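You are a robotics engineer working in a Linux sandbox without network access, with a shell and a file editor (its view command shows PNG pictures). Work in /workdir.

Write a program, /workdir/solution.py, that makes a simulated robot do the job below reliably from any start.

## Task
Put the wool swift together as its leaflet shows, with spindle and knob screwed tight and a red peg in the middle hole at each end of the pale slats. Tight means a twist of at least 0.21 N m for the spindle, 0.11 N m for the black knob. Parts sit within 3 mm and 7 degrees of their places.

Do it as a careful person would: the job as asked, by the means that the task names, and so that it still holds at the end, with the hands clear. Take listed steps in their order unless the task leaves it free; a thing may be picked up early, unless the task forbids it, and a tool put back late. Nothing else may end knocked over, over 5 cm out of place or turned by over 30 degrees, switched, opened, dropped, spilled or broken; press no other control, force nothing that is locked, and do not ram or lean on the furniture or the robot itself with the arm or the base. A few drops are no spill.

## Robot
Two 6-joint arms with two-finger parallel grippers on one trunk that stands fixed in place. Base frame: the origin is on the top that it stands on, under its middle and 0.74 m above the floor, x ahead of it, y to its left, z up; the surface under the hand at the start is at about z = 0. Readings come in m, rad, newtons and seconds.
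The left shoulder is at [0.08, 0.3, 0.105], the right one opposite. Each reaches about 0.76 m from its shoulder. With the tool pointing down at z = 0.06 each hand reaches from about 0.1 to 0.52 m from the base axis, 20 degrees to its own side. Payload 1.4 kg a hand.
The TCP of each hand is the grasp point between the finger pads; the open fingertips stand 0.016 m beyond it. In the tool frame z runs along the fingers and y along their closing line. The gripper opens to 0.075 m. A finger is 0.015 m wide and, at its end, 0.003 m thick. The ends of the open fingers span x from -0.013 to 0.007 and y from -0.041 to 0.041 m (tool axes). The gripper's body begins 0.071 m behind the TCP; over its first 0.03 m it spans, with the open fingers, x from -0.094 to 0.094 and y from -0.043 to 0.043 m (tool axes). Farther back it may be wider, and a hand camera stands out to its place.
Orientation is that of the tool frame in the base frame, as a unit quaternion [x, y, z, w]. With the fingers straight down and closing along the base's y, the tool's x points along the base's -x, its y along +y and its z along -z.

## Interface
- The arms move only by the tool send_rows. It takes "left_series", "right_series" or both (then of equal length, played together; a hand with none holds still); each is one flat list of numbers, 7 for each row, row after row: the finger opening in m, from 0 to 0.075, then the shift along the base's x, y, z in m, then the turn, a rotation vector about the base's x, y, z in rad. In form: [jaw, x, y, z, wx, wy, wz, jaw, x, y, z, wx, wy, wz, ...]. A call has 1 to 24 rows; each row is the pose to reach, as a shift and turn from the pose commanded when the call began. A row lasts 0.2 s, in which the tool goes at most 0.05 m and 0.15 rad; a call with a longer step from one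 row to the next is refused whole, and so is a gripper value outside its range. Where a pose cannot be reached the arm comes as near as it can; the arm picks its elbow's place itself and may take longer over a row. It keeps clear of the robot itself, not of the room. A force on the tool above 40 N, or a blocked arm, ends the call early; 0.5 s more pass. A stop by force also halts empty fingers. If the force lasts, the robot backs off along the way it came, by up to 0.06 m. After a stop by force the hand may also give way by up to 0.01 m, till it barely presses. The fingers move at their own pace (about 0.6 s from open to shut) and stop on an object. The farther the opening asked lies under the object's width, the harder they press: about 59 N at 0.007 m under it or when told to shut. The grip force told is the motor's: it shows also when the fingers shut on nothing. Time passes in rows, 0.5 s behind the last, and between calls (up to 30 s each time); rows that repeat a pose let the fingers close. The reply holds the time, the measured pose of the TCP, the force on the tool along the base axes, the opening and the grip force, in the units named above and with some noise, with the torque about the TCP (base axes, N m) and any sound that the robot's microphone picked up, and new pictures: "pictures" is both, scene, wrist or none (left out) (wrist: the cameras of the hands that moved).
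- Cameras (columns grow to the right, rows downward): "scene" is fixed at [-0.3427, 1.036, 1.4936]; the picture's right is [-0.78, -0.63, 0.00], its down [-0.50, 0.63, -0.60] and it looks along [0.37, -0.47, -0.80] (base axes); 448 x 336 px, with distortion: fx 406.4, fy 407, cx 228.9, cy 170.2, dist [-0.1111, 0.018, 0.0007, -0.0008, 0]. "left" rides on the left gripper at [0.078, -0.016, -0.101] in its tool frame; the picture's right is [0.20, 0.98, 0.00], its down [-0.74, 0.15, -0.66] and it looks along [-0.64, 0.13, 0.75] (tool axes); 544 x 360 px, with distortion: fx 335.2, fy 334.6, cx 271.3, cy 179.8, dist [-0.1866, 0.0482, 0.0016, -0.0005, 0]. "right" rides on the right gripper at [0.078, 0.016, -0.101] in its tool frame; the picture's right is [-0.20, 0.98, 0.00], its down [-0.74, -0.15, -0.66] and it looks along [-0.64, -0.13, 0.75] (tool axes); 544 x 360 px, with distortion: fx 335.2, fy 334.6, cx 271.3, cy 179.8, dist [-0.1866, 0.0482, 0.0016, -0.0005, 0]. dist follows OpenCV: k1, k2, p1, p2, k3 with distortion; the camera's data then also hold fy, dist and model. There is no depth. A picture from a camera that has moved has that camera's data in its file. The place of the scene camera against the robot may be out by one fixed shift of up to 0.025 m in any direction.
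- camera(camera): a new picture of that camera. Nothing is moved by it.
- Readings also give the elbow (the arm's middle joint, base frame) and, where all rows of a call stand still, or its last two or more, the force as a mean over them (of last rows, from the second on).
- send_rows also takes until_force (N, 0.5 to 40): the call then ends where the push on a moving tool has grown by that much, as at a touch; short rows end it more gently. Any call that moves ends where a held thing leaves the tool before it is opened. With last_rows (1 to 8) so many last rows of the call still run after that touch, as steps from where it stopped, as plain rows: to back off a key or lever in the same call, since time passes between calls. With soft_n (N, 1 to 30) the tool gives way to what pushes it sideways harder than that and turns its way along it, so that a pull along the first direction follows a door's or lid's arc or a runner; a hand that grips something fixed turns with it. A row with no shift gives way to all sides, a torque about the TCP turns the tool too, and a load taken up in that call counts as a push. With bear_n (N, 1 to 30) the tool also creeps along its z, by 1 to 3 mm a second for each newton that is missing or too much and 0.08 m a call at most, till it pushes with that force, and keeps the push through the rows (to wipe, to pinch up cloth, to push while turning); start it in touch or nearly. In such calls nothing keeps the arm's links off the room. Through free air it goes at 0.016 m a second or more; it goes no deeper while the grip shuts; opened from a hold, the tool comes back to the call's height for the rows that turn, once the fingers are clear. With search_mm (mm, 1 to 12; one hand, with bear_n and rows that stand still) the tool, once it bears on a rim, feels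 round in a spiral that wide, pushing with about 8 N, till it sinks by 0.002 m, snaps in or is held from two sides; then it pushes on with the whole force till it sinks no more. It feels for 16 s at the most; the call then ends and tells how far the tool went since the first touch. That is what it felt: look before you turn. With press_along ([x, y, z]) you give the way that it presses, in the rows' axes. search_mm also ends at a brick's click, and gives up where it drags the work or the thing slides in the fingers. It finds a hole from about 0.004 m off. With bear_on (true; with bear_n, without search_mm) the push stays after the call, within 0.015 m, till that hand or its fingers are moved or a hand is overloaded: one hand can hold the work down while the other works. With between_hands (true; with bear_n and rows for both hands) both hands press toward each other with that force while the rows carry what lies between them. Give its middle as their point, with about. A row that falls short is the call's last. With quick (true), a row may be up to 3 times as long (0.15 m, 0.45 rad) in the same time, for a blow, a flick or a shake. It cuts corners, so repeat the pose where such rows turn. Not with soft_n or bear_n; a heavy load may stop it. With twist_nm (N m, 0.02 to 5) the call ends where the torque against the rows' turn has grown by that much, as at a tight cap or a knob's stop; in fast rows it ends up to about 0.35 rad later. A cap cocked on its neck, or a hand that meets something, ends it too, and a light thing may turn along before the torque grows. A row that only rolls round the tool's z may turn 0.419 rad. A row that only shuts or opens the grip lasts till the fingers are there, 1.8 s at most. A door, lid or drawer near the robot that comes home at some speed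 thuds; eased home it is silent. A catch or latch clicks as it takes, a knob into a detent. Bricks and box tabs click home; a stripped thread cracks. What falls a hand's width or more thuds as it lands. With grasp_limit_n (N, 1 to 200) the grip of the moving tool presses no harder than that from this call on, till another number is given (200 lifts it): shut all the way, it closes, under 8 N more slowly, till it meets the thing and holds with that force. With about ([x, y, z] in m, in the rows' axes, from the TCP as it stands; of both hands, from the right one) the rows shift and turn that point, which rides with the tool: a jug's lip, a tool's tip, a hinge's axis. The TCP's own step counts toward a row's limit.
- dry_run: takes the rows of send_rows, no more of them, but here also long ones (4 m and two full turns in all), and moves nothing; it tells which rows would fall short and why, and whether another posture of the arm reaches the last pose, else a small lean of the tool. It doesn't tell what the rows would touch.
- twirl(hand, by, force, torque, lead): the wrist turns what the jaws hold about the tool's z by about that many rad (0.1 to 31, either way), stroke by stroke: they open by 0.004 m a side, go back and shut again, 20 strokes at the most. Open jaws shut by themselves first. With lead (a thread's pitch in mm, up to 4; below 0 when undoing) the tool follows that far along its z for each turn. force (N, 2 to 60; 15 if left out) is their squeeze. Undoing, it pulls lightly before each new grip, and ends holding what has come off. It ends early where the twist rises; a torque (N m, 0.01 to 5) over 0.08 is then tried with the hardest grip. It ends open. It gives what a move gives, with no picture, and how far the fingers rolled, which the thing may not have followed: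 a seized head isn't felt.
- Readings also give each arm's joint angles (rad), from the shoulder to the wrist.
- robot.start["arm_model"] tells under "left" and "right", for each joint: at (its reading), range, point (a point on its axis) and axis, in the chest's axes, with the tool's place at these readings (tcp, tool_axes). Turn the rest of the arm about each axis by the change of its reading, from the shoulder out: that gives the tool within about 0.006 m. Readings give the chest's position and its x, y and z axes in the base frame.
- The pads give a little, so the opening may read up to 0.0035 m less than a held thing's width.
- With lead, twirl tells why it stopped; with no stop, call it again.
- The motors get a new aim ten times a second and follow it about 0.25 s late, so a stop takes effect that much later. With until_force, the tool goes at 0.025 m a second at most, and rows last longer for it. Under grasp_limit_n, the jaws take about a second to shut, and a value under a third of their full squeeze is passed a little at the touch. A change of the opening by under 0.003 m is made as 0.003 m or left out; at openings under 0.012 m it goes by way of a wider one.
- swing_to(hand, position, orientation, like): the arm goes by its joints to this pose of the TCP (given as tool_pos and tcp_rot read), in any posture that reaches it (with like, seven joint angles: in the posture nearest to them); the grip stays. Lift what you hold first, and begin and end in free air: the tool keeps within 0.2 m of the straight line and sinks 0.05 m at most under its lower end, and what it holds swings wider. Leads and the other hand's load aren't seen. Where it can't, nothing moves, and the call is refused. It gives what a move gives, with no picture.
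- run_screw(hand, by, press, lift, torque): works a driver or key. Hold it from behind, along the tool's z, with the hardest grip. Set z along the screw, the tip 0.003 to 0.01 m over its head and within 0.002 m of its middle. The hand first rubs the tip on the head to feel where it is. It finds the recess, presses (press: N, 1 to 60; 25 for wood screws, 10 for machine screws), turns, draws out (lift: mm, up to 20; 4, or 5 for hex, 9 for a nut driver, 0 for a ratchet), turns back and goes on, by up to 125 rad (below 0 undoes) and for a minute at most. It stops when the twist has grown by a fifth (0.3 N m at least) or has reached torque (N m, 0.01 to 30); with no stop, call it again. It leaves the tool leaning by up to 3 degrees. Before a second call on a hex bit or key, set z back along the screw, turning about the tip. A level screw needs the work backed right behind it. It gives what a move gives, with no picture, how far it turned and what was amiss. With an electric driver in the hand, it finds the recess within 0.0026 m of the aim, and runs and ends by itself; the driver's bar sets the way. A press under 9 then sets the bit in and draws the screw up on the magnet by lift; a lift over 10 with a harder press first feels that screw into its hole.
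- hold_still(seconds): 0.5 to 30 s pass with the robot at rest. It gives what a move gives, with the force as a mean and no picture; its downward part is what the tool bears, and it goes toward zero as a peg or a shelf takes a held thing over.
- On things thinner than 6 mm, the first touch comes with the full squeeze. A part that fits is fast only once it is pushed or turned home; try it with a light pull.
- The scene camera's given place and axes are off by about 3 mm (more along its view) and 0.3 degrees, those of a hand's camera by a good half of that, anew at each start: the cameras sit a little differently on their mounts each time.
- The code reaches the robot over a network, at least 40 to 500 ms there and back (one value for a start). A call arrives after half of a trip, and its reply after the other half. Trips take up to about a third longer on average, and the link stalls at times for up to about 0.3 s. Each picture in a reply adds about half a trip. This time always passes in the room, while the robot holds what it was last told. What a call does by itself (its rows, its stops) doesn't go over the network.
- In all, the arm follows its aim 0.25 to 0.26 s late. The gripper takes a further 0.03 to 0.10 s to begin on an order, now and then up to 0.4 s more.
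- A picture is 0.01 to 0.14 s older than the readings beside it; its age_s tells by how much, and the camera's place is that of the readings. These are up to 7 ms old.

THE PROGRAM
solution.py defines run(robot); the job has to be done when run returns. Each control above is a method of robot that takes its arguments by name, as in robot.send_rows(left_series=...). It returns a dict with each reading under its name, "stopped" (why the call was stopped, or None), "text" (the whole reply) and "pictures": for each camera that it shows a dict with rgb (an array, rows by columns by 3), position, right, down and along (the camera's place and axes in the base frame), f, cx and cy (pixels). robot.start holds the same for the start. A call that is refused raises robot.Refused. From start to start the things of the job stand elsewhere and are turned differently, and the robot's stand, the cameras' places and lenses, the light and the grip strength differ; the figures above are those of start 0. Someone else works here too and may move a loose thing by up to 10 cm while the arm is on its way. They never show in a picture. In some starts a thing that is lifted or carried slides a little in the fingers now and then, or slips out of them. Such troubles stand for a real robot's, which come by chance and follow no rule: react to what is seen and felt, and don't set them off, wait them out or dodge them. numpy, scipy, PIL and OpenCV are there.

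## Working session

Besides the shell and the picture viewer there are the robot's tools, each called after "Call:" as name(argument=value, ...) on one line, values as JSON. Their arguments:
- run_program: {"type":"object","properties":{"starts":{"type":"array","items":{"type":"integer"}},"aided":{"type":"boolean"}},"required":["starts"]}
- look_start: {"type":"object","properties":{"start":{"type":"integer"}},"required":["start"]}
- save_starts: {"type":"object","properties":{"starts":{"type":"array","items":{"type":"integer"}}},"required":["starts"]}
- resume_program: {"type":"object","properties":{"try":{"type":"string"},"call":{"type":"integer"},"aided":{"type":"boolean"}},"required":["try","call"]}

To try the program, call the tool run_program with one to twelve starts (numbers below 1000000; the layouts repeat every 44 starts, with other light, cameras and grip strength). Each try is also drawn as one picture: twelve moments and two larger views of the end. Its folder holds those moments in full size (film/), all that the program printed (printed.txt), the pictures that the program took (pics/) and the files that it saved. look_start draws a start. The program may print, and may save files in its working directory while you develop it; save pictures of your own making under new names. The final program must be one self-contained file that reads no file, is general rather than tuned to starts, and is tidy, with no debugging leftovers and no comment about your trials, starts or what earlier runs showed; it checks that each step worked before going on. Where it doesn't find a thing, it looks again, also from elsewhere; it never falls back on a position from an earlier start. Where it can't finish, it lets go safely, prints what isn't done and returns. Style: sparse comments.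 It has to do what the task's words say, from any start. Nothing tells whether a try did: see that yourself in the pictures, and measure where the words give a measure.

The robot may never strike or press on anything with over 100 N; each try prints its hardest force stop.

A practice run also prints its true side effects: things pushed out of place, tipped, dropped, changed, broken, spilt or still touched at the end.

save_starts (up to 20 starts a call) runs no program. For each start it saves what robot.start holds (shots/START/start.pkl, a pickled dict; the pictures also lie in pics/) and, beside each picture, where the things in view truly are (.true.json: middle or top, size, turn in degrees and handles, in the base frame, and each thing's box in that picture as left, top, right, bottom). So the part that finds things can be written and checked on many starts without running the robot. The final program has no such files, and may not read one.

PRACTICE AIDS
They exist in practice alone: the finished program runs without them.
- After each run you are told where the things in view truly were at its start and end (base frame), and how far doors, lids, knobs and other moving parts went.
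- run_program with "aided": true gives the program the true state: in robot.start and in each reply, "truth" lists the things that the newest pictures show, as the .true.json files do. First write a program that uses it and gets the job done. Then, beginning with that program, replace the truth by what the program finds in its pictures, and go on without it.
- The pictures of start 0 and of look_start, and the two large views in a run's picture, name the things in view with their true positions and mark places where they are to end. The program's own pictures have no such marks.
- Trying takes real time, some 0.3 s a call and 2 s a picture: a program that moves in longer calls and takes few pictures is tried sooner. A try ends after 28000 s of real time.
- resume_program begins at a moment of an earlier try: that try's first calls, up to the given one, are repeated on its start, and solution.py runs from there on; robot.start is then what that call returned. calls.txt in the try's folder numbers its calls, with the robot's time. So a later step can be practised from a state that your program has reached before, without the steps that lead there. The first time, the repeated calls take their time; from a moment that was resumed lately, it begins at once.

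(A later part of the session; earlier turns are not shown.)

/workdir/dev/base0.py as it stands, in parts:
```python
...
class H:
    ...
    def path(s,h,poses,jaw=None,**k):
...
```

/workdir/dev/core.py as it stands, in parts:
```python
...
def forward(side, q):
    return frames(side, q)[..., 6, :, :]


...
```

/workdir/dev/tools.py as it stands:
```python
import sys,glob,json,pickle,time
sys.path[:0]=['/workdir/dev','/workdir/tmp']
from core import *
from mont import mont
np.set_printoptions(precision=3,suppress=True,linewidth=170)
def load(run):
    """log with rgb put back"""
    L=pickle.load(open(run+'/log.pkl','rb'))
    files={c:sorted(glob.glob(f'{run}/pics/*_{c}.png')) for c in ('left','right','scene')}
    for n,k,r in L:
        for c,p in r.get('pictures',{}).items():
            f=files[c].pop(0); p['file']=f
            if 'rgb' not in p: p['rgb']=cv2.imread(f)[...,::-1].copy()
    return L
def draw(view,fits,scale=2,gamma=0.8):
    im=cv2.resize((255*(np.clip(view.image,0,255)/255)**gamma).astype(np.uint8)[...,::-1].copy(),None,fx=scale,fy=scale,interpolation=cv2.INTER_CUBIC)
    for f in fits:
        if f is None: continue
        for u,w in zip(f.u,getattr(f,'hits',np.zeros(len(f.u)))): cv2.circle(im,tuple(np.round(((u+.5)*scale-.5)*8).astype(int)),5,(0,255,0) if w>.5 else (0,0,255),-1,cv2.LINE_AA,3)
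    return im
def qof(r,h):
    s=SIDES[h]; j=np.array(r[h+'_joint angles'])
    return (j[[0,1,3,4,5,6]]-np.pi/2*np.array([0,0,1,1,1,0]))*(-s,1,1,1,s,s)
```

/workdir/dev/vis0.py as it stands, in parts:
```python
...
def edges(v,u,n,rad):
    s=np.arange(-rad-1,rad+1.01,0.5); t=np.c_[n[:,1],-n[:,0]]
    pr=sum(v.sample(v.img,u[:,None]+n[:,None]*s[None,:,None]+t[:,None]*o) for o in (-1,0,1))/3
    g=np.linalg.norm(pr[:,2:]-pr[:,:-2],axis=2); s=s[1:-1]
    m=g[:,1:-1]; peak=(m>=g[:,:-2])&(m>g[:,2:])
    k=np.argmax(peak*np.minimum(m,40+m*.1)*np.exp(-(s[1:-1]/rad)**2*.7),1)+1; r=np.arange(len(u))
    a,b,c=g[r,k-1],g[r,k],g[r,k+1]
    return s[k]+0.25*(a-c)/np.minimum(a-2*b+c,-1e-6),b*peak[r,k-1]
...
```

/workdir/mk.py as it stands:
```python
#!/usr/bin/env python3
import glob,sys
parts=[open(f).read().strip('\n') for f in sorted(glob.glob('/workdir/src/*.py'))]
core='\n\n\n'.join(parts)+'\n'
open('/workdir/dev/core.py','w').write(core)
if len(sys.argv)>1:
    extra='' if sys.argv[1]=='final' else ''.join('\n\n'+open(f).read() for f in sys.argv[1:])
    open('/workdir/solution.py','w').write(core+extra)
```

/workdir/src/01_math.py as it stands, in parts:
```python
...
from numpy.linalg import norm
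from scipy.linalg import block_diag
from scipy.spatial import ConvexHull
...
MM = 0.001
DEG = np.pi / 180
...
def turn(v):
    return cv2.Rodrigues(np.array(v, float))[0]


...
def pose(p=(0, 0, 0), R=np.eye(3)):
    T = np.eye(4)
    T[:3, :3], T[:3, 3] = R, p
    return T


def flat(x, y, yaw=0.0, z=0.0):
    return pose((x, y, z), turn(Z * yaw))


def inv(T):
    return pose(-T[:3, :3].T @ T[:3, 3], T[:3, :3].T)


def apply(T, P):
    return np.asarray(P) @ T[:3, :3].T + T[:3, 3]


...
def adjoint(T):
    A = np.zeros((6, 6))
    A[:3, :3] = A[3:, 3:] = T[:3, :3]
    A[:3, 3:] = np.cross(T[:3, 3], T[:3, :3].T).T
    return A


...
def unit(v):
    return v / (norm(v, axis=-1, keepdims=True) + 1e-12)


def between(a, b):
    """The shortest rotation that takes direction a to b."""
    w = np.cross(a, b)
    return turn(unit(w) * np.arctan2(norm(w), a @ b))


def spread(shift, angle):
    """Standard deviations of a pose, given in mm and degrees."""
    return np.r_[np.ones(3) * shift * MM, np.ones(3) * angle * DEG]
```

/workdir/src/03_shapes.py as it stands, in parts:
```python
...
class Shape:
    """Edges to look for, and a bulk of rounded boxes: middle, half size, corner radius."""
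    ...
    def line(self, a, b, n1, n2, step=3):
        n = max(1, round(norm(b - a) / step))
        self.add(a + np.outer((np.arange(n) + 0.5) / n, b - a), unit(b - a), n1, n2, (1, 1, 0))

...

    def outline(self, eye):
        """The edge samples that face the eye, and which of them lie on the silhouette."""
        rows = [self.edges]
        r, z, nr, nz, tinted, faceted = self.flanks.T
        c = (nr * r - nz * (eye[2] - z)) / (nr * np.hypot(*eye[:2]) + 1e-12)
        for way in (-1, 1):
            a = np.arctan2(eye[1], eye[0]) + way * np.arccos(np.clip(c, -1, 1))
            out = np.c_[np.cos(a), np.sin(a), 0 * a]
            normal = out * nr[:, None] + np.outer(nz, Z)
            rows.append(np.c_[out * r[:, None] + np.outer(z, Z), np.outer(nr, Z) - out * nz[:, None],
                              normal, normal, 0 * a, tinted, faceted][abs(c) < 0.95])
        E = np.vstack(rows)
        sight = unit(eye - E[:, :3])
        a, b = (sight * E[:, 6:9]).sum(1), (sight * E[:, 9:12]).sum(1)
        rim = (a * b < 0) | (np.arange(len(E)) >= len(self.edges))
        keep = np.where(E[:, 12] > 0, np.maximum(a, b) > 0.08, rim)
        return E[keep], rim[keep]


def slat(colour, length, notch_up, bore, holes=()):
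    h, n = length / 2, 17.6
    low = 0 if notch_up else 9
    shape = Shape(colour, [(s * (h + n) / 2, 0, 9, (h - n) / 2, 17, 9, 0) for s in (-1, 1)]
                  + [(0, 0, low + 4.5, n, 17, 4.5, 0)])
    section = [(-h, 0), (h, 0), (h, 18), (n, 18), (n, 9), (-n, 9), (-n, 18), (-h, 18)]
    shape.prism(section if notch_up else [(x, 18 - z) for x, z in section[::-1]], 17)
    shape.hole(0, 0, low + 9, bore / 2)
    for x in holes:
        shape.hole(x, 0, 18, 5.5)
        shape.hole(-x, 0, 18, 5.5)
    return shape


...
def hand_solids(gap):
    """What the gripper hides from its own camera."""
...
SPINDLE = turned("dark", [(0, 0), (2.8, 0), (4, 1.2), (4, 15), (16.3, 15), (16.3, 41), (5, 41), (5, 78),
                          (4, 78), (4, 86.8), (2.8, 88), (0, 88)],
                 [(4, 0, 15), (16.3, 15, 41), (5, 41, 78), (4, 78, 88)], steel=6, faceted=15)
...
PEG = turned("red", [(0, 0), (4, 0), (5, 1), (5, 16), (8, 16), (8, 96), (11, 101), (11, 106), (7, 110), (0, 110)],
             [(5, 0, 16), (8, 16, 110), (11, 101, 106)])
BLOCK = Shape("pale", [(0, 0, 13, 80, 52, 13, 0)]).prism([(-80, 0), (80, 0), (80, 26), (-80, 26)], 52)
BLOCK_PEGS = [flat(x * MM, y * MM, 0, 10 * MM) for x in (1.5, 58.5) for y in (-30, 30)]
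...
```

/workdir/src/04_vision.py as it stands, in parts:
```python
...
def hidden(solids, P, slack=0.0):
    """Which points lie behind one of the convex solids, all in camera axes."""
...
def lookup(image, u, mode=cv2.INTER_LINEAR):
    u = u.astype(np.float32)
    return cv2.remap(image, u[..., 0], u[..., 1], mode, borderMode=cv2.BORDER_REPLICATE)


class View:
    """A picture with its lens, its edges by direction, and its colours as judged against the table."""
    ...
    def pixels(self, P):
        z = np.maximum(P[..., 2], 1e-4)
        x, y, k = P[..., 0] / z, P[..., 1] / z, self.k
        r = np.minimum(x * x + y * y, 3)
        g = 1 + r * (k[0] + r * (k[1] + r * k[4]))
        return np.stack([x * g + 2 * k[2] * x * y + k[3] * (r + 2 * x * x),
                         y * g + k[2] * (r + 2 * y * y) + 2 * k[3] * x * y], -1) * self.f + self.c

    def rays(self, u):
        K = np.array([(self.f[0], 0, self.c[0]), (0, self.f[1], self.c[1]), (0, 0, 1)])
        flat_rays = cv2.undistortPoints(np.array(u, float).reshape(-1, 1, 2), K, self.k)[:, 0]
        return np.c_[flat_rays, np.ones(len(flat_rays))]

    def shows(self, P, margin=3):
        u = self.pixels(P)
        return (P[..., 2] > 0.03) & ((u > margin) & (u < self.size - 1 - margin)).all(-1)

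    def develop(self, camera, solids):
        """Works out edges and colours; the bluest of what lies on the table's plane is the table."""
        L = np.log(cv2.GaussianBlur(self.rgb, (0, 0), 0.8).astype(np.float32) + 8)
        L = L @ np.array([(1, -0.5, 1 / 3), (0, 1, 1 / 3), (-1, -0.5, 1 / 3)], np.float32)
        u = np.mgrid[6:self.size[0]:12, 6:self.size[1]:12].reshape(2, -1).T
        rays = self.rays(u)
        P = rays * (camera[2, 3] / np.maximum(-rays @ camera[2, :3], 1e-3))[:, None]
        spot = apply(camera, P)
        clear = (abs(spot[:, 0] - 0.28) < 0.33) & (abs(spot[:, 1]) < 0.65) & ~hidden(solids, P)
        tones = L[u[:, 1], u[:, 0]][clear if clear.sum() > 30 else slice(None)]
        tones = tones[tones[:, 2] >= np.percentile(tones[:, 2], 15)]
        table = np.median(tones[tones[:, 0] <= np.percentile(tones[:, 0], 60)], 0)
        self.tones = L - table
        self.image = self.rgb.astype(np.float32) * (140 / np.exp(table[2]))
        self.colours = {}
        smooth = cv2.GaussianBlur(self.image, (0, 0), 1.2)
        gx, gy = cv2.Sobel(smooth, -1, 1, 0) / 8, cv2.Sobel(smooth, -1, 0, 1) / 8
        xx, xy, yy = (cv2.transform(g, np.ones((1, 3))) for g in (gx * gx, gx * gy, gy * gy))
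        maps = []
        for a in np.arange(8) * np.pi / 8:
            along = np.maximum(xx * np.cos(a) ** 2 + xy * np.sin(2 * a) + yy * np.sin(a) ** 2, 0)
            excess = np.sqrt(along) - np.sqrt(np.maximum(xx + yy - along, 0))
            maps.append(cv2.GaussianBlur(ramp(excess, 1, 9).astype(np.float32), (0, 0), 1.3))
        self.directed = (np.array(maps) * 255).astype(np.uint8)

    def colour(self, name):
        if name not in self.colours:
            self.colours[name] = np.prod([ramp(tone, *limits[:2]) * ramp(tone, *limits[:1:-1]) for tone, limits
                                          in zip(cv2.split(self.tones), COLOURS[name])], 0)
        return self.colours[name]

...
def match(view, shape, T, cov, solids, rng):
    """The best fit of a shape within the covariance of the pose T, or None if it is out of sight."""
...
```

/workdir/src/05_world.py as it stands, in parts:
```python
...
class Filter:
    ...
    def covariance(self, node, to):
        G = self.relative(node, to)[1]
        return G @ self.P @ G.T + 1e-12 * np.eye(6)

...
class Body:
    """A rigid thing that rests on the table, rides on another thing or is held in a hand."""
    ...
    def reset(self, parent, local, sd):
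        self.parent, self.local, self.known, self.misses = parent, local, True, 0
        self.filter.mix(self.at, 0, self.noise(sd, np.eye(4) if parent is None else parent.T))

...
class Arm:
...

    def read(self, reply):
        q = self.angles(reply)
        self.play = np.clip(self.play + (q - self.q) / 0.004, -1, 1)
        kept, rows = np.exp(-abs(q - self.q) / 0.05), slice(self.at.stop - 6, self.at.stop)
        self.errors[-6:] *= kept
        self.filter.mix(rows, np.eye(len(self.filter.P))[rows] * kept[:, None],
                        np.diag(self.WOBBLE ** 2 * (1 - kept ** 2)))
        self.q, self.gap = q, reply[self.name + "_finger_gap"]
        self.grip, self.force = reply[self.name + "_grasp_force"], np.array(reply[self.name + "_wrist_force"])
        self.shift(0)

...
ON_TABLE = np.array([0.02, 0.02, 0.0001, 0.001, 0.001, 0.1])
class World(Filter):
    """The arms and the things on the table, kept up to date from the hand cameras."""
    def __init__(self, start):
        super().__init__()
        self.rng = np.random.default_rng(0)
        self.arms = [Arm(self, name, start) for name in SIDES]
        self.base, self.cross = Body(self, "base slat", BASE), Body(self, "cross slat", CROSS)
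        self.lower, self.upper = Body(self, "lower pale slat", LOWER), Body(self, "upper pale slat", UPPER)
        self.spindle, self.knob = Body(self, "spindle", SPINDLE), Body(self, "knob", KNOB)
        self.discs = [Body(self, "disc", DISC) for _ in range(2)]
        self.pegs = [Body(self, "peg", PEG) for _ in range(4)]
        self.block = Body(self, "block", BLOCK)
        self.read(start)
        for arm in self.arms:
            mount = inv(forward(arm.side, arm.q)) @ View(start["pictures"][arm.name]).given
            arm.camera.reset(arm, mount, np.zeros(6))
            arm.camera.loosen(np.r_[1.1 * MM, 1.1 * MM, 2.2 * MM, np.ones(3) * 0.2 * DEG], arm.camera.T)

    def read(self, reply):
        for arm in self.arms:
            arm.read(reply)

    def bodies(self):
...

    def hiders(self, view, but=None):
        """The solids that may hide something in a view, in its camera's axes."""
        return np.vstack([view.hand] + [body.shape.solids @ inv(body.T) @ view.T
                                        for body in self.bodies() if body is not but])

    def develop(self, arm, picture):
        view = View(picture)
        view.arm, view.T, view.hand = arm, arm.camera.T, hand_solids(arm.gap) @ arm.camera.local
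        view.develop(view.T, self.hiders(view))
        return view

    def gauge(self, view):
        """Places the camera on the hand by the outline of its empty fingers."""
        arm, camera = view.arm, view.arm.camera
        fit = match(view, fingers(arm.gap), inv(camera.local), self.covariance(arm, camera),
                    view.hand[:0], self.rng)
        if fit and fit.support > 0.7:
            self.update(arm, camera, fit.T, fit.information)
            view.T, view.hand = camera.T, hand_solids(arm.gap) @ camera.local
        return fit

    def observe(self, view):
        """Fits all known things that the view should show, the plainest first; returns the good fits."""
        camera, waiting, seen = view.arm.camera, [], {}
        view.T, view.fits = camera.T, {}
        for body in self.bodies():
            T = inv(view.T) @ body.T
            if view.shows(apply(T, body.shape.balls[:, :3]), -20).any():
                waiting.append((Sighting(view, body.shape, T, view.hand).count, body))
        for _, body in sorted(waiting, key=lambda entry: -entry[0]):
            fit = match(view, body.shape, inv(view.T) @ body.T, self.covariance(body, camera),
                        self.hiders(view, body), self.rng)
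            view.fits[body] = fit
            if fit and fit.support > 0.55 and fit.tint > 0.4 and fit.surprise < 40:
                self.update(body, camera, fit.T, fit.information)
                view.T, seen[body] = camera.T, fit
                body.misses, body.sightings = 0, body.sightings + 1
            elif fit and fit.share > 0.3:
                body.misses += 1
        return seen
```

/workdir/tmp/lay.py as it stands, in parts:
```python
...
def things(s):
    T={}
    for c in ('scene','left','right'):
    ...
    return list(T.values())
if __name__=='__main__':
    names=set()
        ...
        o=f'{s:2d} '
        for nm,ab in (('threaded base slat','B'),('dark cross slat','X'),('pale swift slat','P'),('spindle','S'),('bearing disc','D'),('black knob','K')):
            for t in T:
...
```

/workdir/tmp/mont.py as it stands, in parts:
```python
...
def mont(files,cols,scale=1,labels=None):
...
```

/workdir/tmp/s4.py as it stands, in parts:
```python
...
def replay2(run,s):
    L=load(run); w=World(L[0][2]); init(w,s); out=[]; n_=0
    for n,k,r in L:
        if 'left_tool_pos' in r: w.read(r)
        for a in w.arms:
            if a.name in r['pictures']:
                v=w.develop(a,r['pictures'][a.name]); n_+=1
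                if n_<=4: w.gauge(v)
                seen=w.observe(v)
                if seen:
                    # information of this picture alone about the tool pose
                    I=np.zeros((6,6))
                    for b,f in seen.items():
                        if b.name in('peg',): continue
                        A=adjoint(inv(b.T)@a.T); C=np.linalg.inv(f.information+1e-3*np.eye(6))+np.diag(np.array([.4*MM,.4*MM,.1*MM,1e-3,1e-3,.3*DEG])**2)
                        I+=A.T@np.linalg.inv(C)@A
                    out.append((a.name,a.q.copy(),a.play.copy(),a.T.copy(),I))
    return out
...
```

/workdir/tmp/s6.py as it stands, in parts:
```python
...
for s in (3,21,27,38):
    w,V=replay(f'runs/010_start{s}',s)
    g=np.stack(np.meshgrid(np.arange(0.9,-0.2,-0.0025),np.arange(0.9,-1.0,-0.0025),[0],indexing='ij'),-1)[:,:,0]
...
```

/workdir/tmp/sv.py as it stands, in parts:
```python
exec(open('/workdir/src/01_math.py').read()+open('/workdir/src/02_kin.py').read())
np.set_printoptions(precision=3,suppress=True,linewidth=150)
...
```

View /workdir/tmp/a.png

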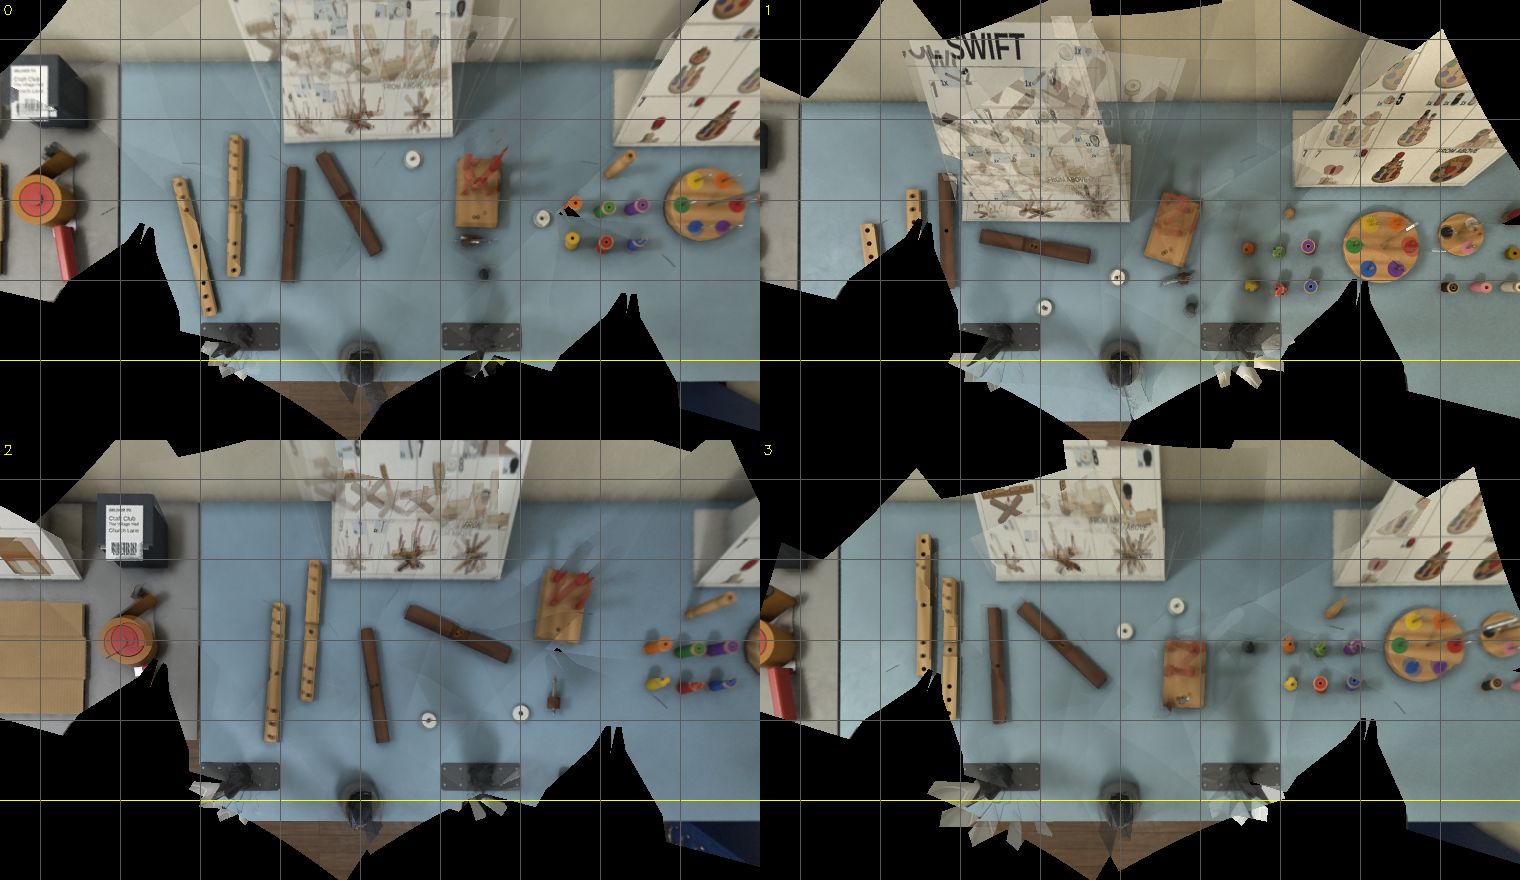

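```bash
cd /workdir && python3 - <<'E'
import sys,os; sys.path.insert(0,'tmp')
from lay import things
import numpy as np
A=np.array([[*t['centre'][:2],t['yaw']] for s in os.listdir('shots') for t in things(s) if t['name']=='wool swift leaflet']); print(len(A),A.min(0),A.max(0))
p='src/03_shapes.py'
s=open(p).read()
s+='''LEAFLET = Shape("white", [(70, 0, 148.5, 70, 210, 148.5, 0)])
for ends, outward in (([(0, -210, 0), (0, 210, 0)], -Z), ([(0, -210, 297), (0, 210, 297)], Z),
                      ([(0, -210, 0), (0, -210, 297)], -Y), ([(0, 210, 0), (0, 210, 297)], Y)):
    LEAFLET.line(*np.array(ends, float), -X, unit(X + 0.2 * outward), 8)


def lying(height, middle, slope=0.0):
    return pose(Z * height * MM, turn(Y * (np.pi / 2 - slope))) @ pose(-Z * middle * MM)


LEAFLET.rests = [pose(R=turn(Y * 26.8 * DEG))]
SPINDLE.rests = [lying(16, 28)]
PEG.rests = [lying(9.6, 62, 0.035)]
'''
open(p,'w').write(s)
E
cat > src/06_find.py <<'E'
# ---------------------------------------------------------------- finding things anew

CELL = 0.004
TABLE = np.stack(np.meshgrid(np.arange(-0.06, 0.76, CELL), np.arange(-0.72, 0.84, CELL), [0], indexing="ij"), -1)[:, :, 0]


def stencil(points, yaw):
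    """Weights that answer to a patch of this outline, seen from above, and to its surroundings."""
    corners = (points @ turn(Z * yaw).T)[:, 1::-1] / CELL
    half = np.ceil(abs(corners).max(0)).astype(int) + 4
    patch = np.zeros(2 * half[::-1] + 1, np.uint8)
    cv2.fillConvexPoly(patch, cv2.convexHull(np.round((corners + half) * 8).astype(np.int32)), 1, shift=3)
    away = cv2.distanceTransform(1 - patch, cv2.DIST_L2, 3)
    border = (away > 1.2) & (away < 4)
    return (patch / patch.sum() - border / border.sum()).astype(np.float32)


def guesses(world, shape, rest, views):
    """Places on the table where the colours suggest this shape, the likeliest first."""
    points = apply(rest, shape.edges[shape.edges[:, 13] > 0, :3])
    points = points[points[:, 2] < 0.05]
    size = np.ptp(points, axis=0)[:2]
    yaws = np.arange(0, np.pi, 0.02 / size.max()) if size.max() > 0.05 else [0]
    stencils = [(yaw, stencil(points, yaw)) for yaw in (np.arange(-2, 3) * 0.04 if shape is LEAFLET else yaws)]
    found = []
    for view in views:
        P = apply(inv(view.T), TABLE + Z * points[:, 2].mean() * (shape is not LEAFLET))
        seen = view.shows(P) & (lookup(view.open, view.pixels(P) / 4) > 0.9)
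        if not seen.any():
            continue
        crop = tuple(slice(i.min(), i.max() + 1) for i in np.nonzero(seen))
        image = ((lookup(view.colour(shape.colour), view.pixels(P[crop])) - 0.4) * seen[crop]).astype(np.float32)
        scores = np.array([cv2.filter2D(image, -1, weights, borderType=cv2.BORDER_CONSTANT) for _, weights in stencils])
        best = scores.max(0)
        i, j = np.nonzero((best == cv2.dilate(best, np.ones((9, 9)))) & (best > 0.28))
        free = ~hidden(world.hiders(view)[len(view.hand):], P[crop][i, j])
        found += [(best[a, b], view, flat(*TABLE[crop][a, b, :2], stencils[scores[:, a, b].argmax()][0]))
                  for a, b in zip(i[free], j[free])]
    return [guess[1:] for guess in sorted(found, key=lambda guess: -guess[0])]


def merit(fit):
    """How much a fit speaks for or against a thing being there."""
    return 0 if fit is None else np.sqrt(fit.count) * (fit.support - 0.65 - 0.5 * max(0.8 - fit.tint, 0))


def vet(world, shape, options, first, views):
    """Fits the likeliest of some poses in one view and hears the others on it: its merit and pose."""
    def fit(view, T, sd):
        A, relative = adjoint(pose(R=T[:3, :3].T)), inv(view.T) @ T
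        B = adjoint(inv(relative))
        cov = A @ np.diag(np.square(sd)) @ A.T + B @ view.doubt @ B.T * (0.2 if view is first else 2)
        return match(view, shape, relative, cov, world.hiders(view), world.rng)

    sd = np.array([0.005, 0.005, 0.001, 0.01, 0.01, 0.12])
    best = max((fit(first, T, sd) for T in options), key=merit)
    if merit(best) <= 0:
        return 0, None
    T = first.T @ best.T
    nearest = min(options, key=lambda option: norm(option - T))
    spot = first.T[:3, 3] + (T - first.T)[:3, 3] * (nearest - first.T)[2, 3] / (T - first.T)[2, 3]
    T = pose(spot, between(T[:3, :3] @ nearest[2, :3], Z) @ T[:3, :3])
    return merit(best) + sum(merit(fit(view, T, sd / 3)) for view in views if view is not first), T


def find(world, bodies, views, near=None):
    """Looks on the table for those of the bodies, all of one outline, whose place is not known."""
    missing = [body for body in bodies if not body.known]
    if not missing:
        return
    shapes, tried, verdicts = list(dict.fromkeys(body.shape for body in missing)), [], []
    for rest in shapes[0].rests:
        turns = 12 if shapes[0] is SPINDLE else 2 if shapes[0] in (BLOCK, PEG) else 1
        for view, T in guesses(world, shapes[0], rest, views):
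            close = [good for spot, good in tried if norm(spot - T[:3, 3]) < 0.03]
            if any(close) or len(close) > 1 or len(tried) > 30:
                continue
            options = [T @ flat(0, 0, 2 * np.pi * k / turns) @ rest for k in range(turns)]
            results = [(*vet(world, shape, options, view, views), shape) for shape in shapes]
            verdicts += [result for result in results if result[0] > 0.8]
            tried.append((T[:3, 3], max(result[0] for result in results) > 0.8))
        tried.clear()
    world.verdicts = verdicts
    if near is not None:
        verdicts = [(score - 8 * norm(T[:2, 3] - near[:2]), T, shape) for score, T, shape in verdicts]
    for _, T, shape in sorted(verdicts, key=lambda verdict: -verdict[0]):
        body = next((body for body in missing if body.shape is shape and not body.known), None)
        if body and clearance(apply(T, shape.balls[:, :3]), world.boxes()).mean() > 0.008:
            body.reset(None, T, ON_TABLE)


def survey_clutter(world, views):
    """Distances to whatever else stands about: space that no view sees the table through."""
    floor = TABLE[::2, ::2]
    full = np.zeros(floor.shape[:2] + (26,), bool)
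    i, j = np.indices(floor.shape[:2]).reshape(2, -1)
    for level in range(full.shape[2]):
        foreign = np.zeros(len(i))
        for view in views:
            P = apply(inv(view.T), floor[i, j] + Z * (level + 0.5) * 2 * CELL)
            u = view.pixels(P)[None]
            seen = view.shows(P) & (lookup(view.open, u / 4)[0] > 0.9)
            keep = ~seen | (lookup(view.colour("table"), u)[0] < 0.5)
            i, j, foreign, seen, P = i[keep], j[keep], foreign[keep], seen[keep], P[keep]
            solids = world.hiders(view) - (0, 0, 0, 0.008)
            foreign[seen] += ~hidden(solids, P[seen] * 2)
        i, j = i[foreign > 0], j[foreign > 0]
        full[i, j, level] = True
        if not len(i):
            break
    return ndimage.distance_transform_edt(~np.pad(full, ((0, 0), (0, 0), (0, 8))), 2 * CELL) - CELL
E
python3 - <<'E'
p='/workdir/src/01_math.py'
s=open(p).read()
s=s.replace("from scipy.linalg","from scipy import ndimage\nfrom scipy.linalg")
open(p,'w').write(s)
p='/workdir/src/03_shapes.py'
s=open(p).read()
s=s.replace('''def slat(colour''','''def clearance(points, boxes):
    """The distance from points to the nearest box; a box is its inverse pose, half size and radius."""
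    nearest = np.full(points.shape[:-1], 9.0)
    for Ti, half, r in boxes:
        d = abs(apply(Ti, points)) - half
        x, y, z = d[..., 0] + r, d[..., 1] + r, d[..., 2]
        d = np.hypot(np.maximum(x, 0), np.maximum(y, 0)) + np.minimum(np.maximum(x, y), 0) - r
        nearest = np.minimum(nearest, np.hypot(np.maximum(d, 0), np.maximum(z, 0)) + np.minimum(np.maximum(d, z), 0))
    return nearest


def slat(colour''')
s=s.replace('''    def outline(self, eye):''','''    def placed(self, T):
        return [(inv(T @ pose(box[:3])), box[3:6], box[6]) for box in self.boxes]

    def outline(self, eye):''')
open(p,'w').write(s)
p='/workdir/src/04_vision.py'
s=open(p).read()
s=s.replace('''        u = np.mgrid[6:self.size[0]:12, 6:self.size[1]:12].reshape(2, -1).T
''','''        u = np.mgrid[0:self.size[0]:4, 0:self.size[1]:4].T
        self.open = 1 - hidden(self.hand, self.rays(u)).reshape(u.shape[:2]).astype(np.float32)
        self.open = cv2.erode(self.open, np.ones((3, 3)))
        u = u[1::3, 1::3].reshape(-1, 2)
''')
open(p,'w').write(s)
p='/workdir/src/05_world.py'
s=open(p).read()
s=s.replace('''        self.block = Body(self, "block", BLOCK)
''','''        self.block, self.leaflet = Body(self, "block", BLOCK), Body(self, "leaflet", LEAFLET)
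''')
s=s.replace('''    def hiders(self''','''    def boxes(self, but=()):
        return [box for body in self.bodies() if body not in but for box in body.shape.placed(body.T)]

    def hiders(self''')
s=s.replace('''        view = View(picture)
        view.arm, view.T, view.hand = arm, arm.camera.T, hand_solids(arm.gap) @ arm.camera.local
        view.develop(view.T, self.hiders(view))
        return view
''','''        view = View(picture)
        view.arm, view.reply = arm, self.reply
        self.situate(view)
        view.develop(view.T, self.hiders(view))
        return view

    def situate(self, view):
        """Gives a view the present estimate of its camera's pose."""
        camera = view.arm.camera
        view.T, view.doubt = camera.T, self.covariance(camera, None)
        view.hand = hand_solids(view.arm.gap) @ camera.local
''')
s=s.replace('''    def read(self, reply):
        for arm in self.arms:''','''    def read(self, reply):
        self.reply = reply
        for arm in self.arms:''')
s=s.replace('''            view.T, view.hand = camera.T, hand_solids(arm.gap) @ camera.local
        return fit''','''            self.situate(view)
        return fit''')
s=s.replace("        view.T, view.fits = camera.T, {}\n","        view.fits = {}\n        self.situate(view)\n")
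s=s.replace('''                body.misses += 1
        return seen''','''                body.misses += 1
        self.situate(view)
        return seen''')
open(p,'w').write(s)
E
./mk.py; cat > tmp/d1.py <<'E'
import sys; sys.path.insert(0,'/workdir/dev')
from tools import *
import os; os.chdir('/workdir')
from lay import things
NM={'base slat':'threaded base slat','cross slat':'dark cross slat','lower pale slat':'pale swift slat','upper pale slat':'pale swift slat','spindle':'spindle','knob':'black knob','disc':'bearing disc','peg':'red peg','block':'peg block','leaflet':'wool swift leaflet'}
def errs(w,s):
    T=things(s); o=[]
    for b in w.nodes:
        if not isinstance(b,Body) or not b.shape: continue
        if not b.known: o.append(b.name[:3]+':MISSING'); continue
        c=apply(b.T,(0,0,0.044) if b is w.spindle else (0.097*np.cos(.468),0,0.097*np.sin(.468)) if b is w.leaflet else (0,0,0))
        m=[t for t in T if t['name']==NM[b.name] and not (b is w.lower and t['tilt']) and not(b is w.upper and not t['tilt'])]
        e=min([norm(c[:2]-t['centre'][:2]) for t in m],default=np.nan)
        o.append(f"{b.name[:3]}:{e*1000:.0f}")
    return ' '.join(o)
def survey(run,s,verbose=True):
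    L=load(run); w=World(L[0][2]); V=[]; t0=time.time()
    for n,k,r in L:
        if 'left_tool_pos' in r: w.read(r)
        for a in w.arms:
            if a.name in r['pictures']:
                v=w.develop(a,r['pictures'][a.name])
                if len(V)<4: w.gauge(v)
                V.append(v)
    V=V[2:]
    def rep(bs):
        t=time.time(); w.verdicts=[]; find(w,bs,V)
        if verbose: print('  ',bs[0].name,f'{time.time()-t:.1f}s',[(round(float(sc),1),(T[:2,3]*1000).astype(int).tolist(),int(sh is bs[0].shape)) for sc,T,sh in w.verdicts])
    for bs in ([w.leaflet],[w.block],[w.lower,w.upper],[w.base,w.cross]): rep(bs)
    if w.block.known:
        for p,T in zip(w.pegs,BLOCK_PEGS): p.reset(w.block,T,spread(0.3,0.5))
    for v in V: w.read(v.reply); v.seen=w.observe(v)
    for v in V: w.read(v.reply); w.situate(v)
    for bs in (w.discs,[w.knob],[w.spindle]): rep(bs)
    t=time.time(); w.clutter=survey_clutter(w,V)
    print(s,f'{t-t0:.0f}+{time.time()-t:.1f}s',errs(w,s))
    return w,V
if __name__=='__main__':
  for s in sys.argv[1:]:
    w,V=survey(f'runs/010_start{s}',int(s))
    cv2.imwrite('tmp/a.png',mont([draw(v,v.fits.values(),1) for v in V[:9]],3))
E
python3 tmp/d1.py 3 21
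```

```text
11 [  0.442  -0.131 -91.   ] [  0.643   0.25  -83.   ]
   leaflet 2.8s [(13.3, [533, -25], 1), (1.2, [741, 321], 1), (11.2, [500, -23], 1), (3.9, [779, -49], 1), (3.2, [625, 411], 1), (4.0, [779, -50], 1), (5.9, [501, -74], 1), (2.8, [669, -125], 1)]
   block 2.9s []
   lower pale slat 5.9s [(13.6, [279, 405], 1), (14.1, [279, 405], 0), (24.3, [375, 304], 1), (20.5, [375, 304], 0)]
   base slat 5.9s [(23.6, [377, 27], 1), (19.0, [378, 27], 0), (11.4, [325, 170], 1), (18.0, [324, 170], 0), (8.3, [310, 126], 0), (13.4, [347, 9], 0), (1.9, [515, 100], 0)]
   disc 1.6s [(7.9, [498, -133], 1), (7.4, [356, -451], 1), (2.1, [568, 2], 1)]
   knob 1.3s [(6.4, [215, -310], 1)]
   spindle 4.0s [(5.1, [299, -241], 1)]
3 27+0.8s bas:2 cro:4 low:4 upp:3 spi:6 kno:4 dis:4 dis:5 peg:MISSING peg:MISSING peg:MISSING peg:MISSING blo:MISSING lea:5
   leaflet 2.6s [(11.8, [365, 215], 1), (3.4, [449, -678], 1), (3.5, [807, 253], 1), (11.5, [343, 222], 1), (7.8, [338, 154], 1), (4.9, [811, 274], 1)]
   block 2.4s [(16.6, [337, -129], 1)]
   lower pale slat 3.1s []
   base slat 2.6s [(3.5, [306, 466], 1), (6.7, [306, 466], 0), (7.5, [283, 248], 1), (3.6, [286, 249], 0), (10.4, [304, 231], 1), (4.2, [304, 231], 0)]
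   disc 1.0s [(12.3, [206, 12], 1), (9.2, [135, 198], 1)]
   knob 0.7s [(8.9, [128, -171], 1)]
   spindle 1.0s [(11.8, [209, -179], 1)]
21 16+0.6s bas:5 cro:9 low:MISSING upp:MISSING spi:5 kno:6 dis:7 dis:9 peg:4 peg:4 peg:4 peg:4 blo:nan lea:6
```

```bash
cd /workdir && cat > tmp/d2.py <<'E'
from d1 import *
import core
s=int(sys.argv[1]); name=sys.argv[2]
L=load(f'runs/010_start{s}'); w=World(L[0][2]); V=[]
for n,k,r in L:
    if 'left_tool_pos' in r: w.read(r)
    for a in w.arms:
        if a.name in r['pictures']:
            v=w.develop(a,r['pictures'][a.name]); V.append(v)
            if len(V)<5: w.gauge(v)
V=V[2:]
find(w,[w.leaflet],V)
m0=core.match; log=[]
def m(view,shape,T,cov,solids,rng):
    f=m0(view,shape,T,cov,solids,rng); log.append((view,f)); 
    if f: print(V.index(view),((view.T@f.T)[:2,3]*1000).round(),f.count,round(f.support,2),round(f.tint,2),round(f.surprise),round(merit(f),1))
    return f
core.match=m
find(w,[getattr(w,name)],V)
cv2.imwrite('tmp/a.png',mont([draw(v,[f],1) for v,f in log if f][:9],3))
E
cd tmp; python3 d2.py 3 block | head -20
```

```text
8 [ 394. -290.] 307 0.87 0.76 4 3.6
8 [ 394. -290.] 307 0.85 0.77 4 3.1
3 [ 414. -278.] 70 0.22 0.02 1 -6.9
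5 [ 387. -276.] 190 0.91 0.77 15 3.4
7 [ 413. -258.] 171 0.81 0.9 10 2.1
9 [ 435. -289.] 27 0.69 0.05 3 -1.8
8 [ 358. -303.] 245 0.42 0.28 1 -7.7
8 [ 359. -305.] 245 0.43 0.28 2 -7.5
7 [ 412. -259.] 203 0.7 0.9 8 0.7
7 [ 412. -259.] 221 0.7 0.91 8 0.7
3 [ 416. -259.] 80 0.17 0.02 0 -7.8
5 [ 390. -278.] 192 0.63 0.76 12 -0.6
6 [ 414. -258.] 70 0.13 0.02 0 -7.6
8 [ 393. -290.] 307 0.85 0.75 18 3.1
7 [ 385. -227.] 181 0.43 0.7 2 -3.7
7 [ 385. -227.] 167 0.46 0.7 2 -3.1
5 [ 386. -276.] 190 0.8 0.71 29 1.4
5 [ 386. -276.] 190 0.78 0.72 29 1.2
3 [ 415. -277.] 72 0.25 0.02 2 -6.7
7 [ 392. -256.] 171 0.49 0.38 1 -4.8
```

View /workdir/tmp/a.png

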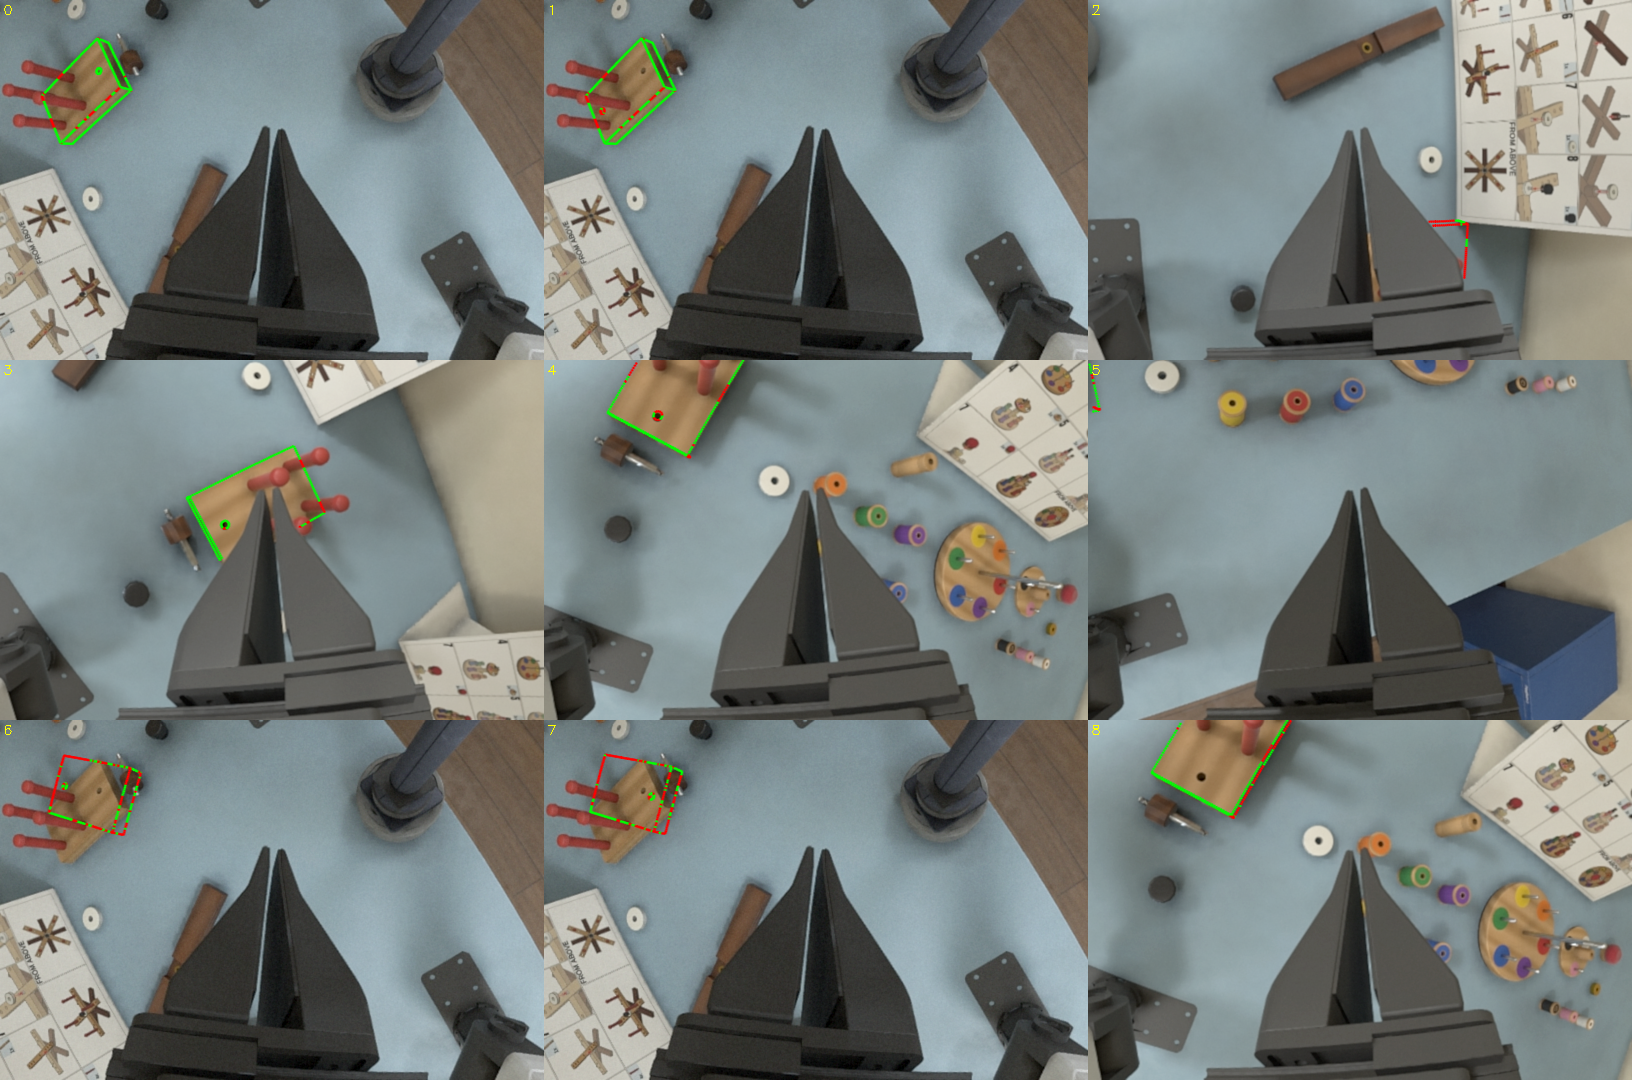

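```bash
cd /workdir && cat > tmp/cov.py <<'E'
from d1 import *
r=pickle.load(open('shots/0/start.pkl','rb')); w=World(r)
v=View(r['pictures']['left'])
def parts(s):
    o=[]; lf=None
    for t in things(s):
        c=t['centre']; y=(t.get('yaw') or 0)*DEG; n=t['name']
        sh={'threaded base slat':BASE,'dark cross slat':CROSS,'pale swift slat':UPPER,'bearing disc':DISC,'black knob':KNOB,'spindle':KNOB,'peg block':BLOCK}.get(n)
        if sh: o.append((sh,flat(*c[:2],y+(np.pi/2 if sh is BLOCK else 0)),s,n))
        if n=='wool swift leaflet': lf=flat(*c[:2],y+np.pi/2)@flat(-.097,0)@LEAFLET.rests[0]
    return o
P=[p for s in range(44) if s!=23 for p in parts(s)]
C=[];S=[]
for a in w.arms:
    for m in (1,-1):
        for az in range(-60,121,10):
            q=np.array([az*DEG*a.side,-0.35,0.05,-0.1,-0.6*a.side*m,1.57*a.side*m]); T=forward(a.side,q)@a.camera.local
            hand=hand_solids(0.004)@a.camera.local; row=[]
            for sh,B,_,_ in P:
                Q=apply(inv(T)@B,sh.edges[::12,:3]); ok=v.shows(Q,8)&~hidden(hand-(0,0,0,.002),Q)
                d=norm(Q.mean(0)); row.append(ok.mean()*np.clip((0.85-d)/0.25,0,1))
            C.append((a.name,m,az)); S.append(row)
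S=np.array(S)
def val(ix):
    B=np.sort(S[ix],0)[::-1]; return np.minimum(B[0],.9)+0.5*np.minimum(B[1],.8)
def score(ix): return -np.mean(np.exp(-5*val(ix)))
for n in (10,12):
    ix=[C.index(c) for c in [('left',1,60),('left',1,30),('left',1,0),('left',1,-20),('left',1,-40),('right',1,-40),('right',1,-10),('right',1,20),('right',1,50),('right',1,90),('left',-1,0),('right',-1,0)]][:n]
    print(np.sort(val(ix))[:8])
    for it in range(3):
        for k in range(n):
            ix[k]=max((j for j in range(len(C)) if C[j][0]==C[ix[k]][0]),key=lambda j:score(ix[:k]+[j]+ix[k+1:]))
    print(sorted(C[i] for i in ix),np.sort(val(ix))[:8],[(P[i][2],P[i][3][:6]) for i in np.argsort(val(ix))[:5]])
E
cd tmp; python3 cov.py
```

```text
[0.    0.    0.161 0.161 0.179 0.179 0.214 0.286]
[('left', -1, -10), ('left', -1, 10), ('left', 1, -40), ('left', 1, 30), ('left', 1, 60), ('right', -1, -10), ('right', 1, -30), ('right', 1, -10), ('right', 1, 50), ('right', 1, 120)] [0.482 0.705 0.839 0.867 0.9   0.9   0.927 0.927] [(21, 'pale s'), (9, 'pale s'), (43, 'pale s'), (17, 'black '), (27, 'black ')]
[0.    0.    0.179 0.607 0.625 0.643 0.679 0.741]
[('left', -1, -20), ('left', -1, -10), ('left', -1, 10), ('left', -1, 20), ('left', 1, -40), ('left', 1, 30), ('right', -1, -30), ('right', -1, 0), ('right', 1, -40), ('right', 1, -20), ('right', 1, 10), ('right', 1, 120)] [0.857 0.867 0.9   0.9   0.92  0.963 0.976 1.009] [(21, 'pale s'), (17, 'black '), (27, 'black '), (15, 'black '), (9, 'pale s')]
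```

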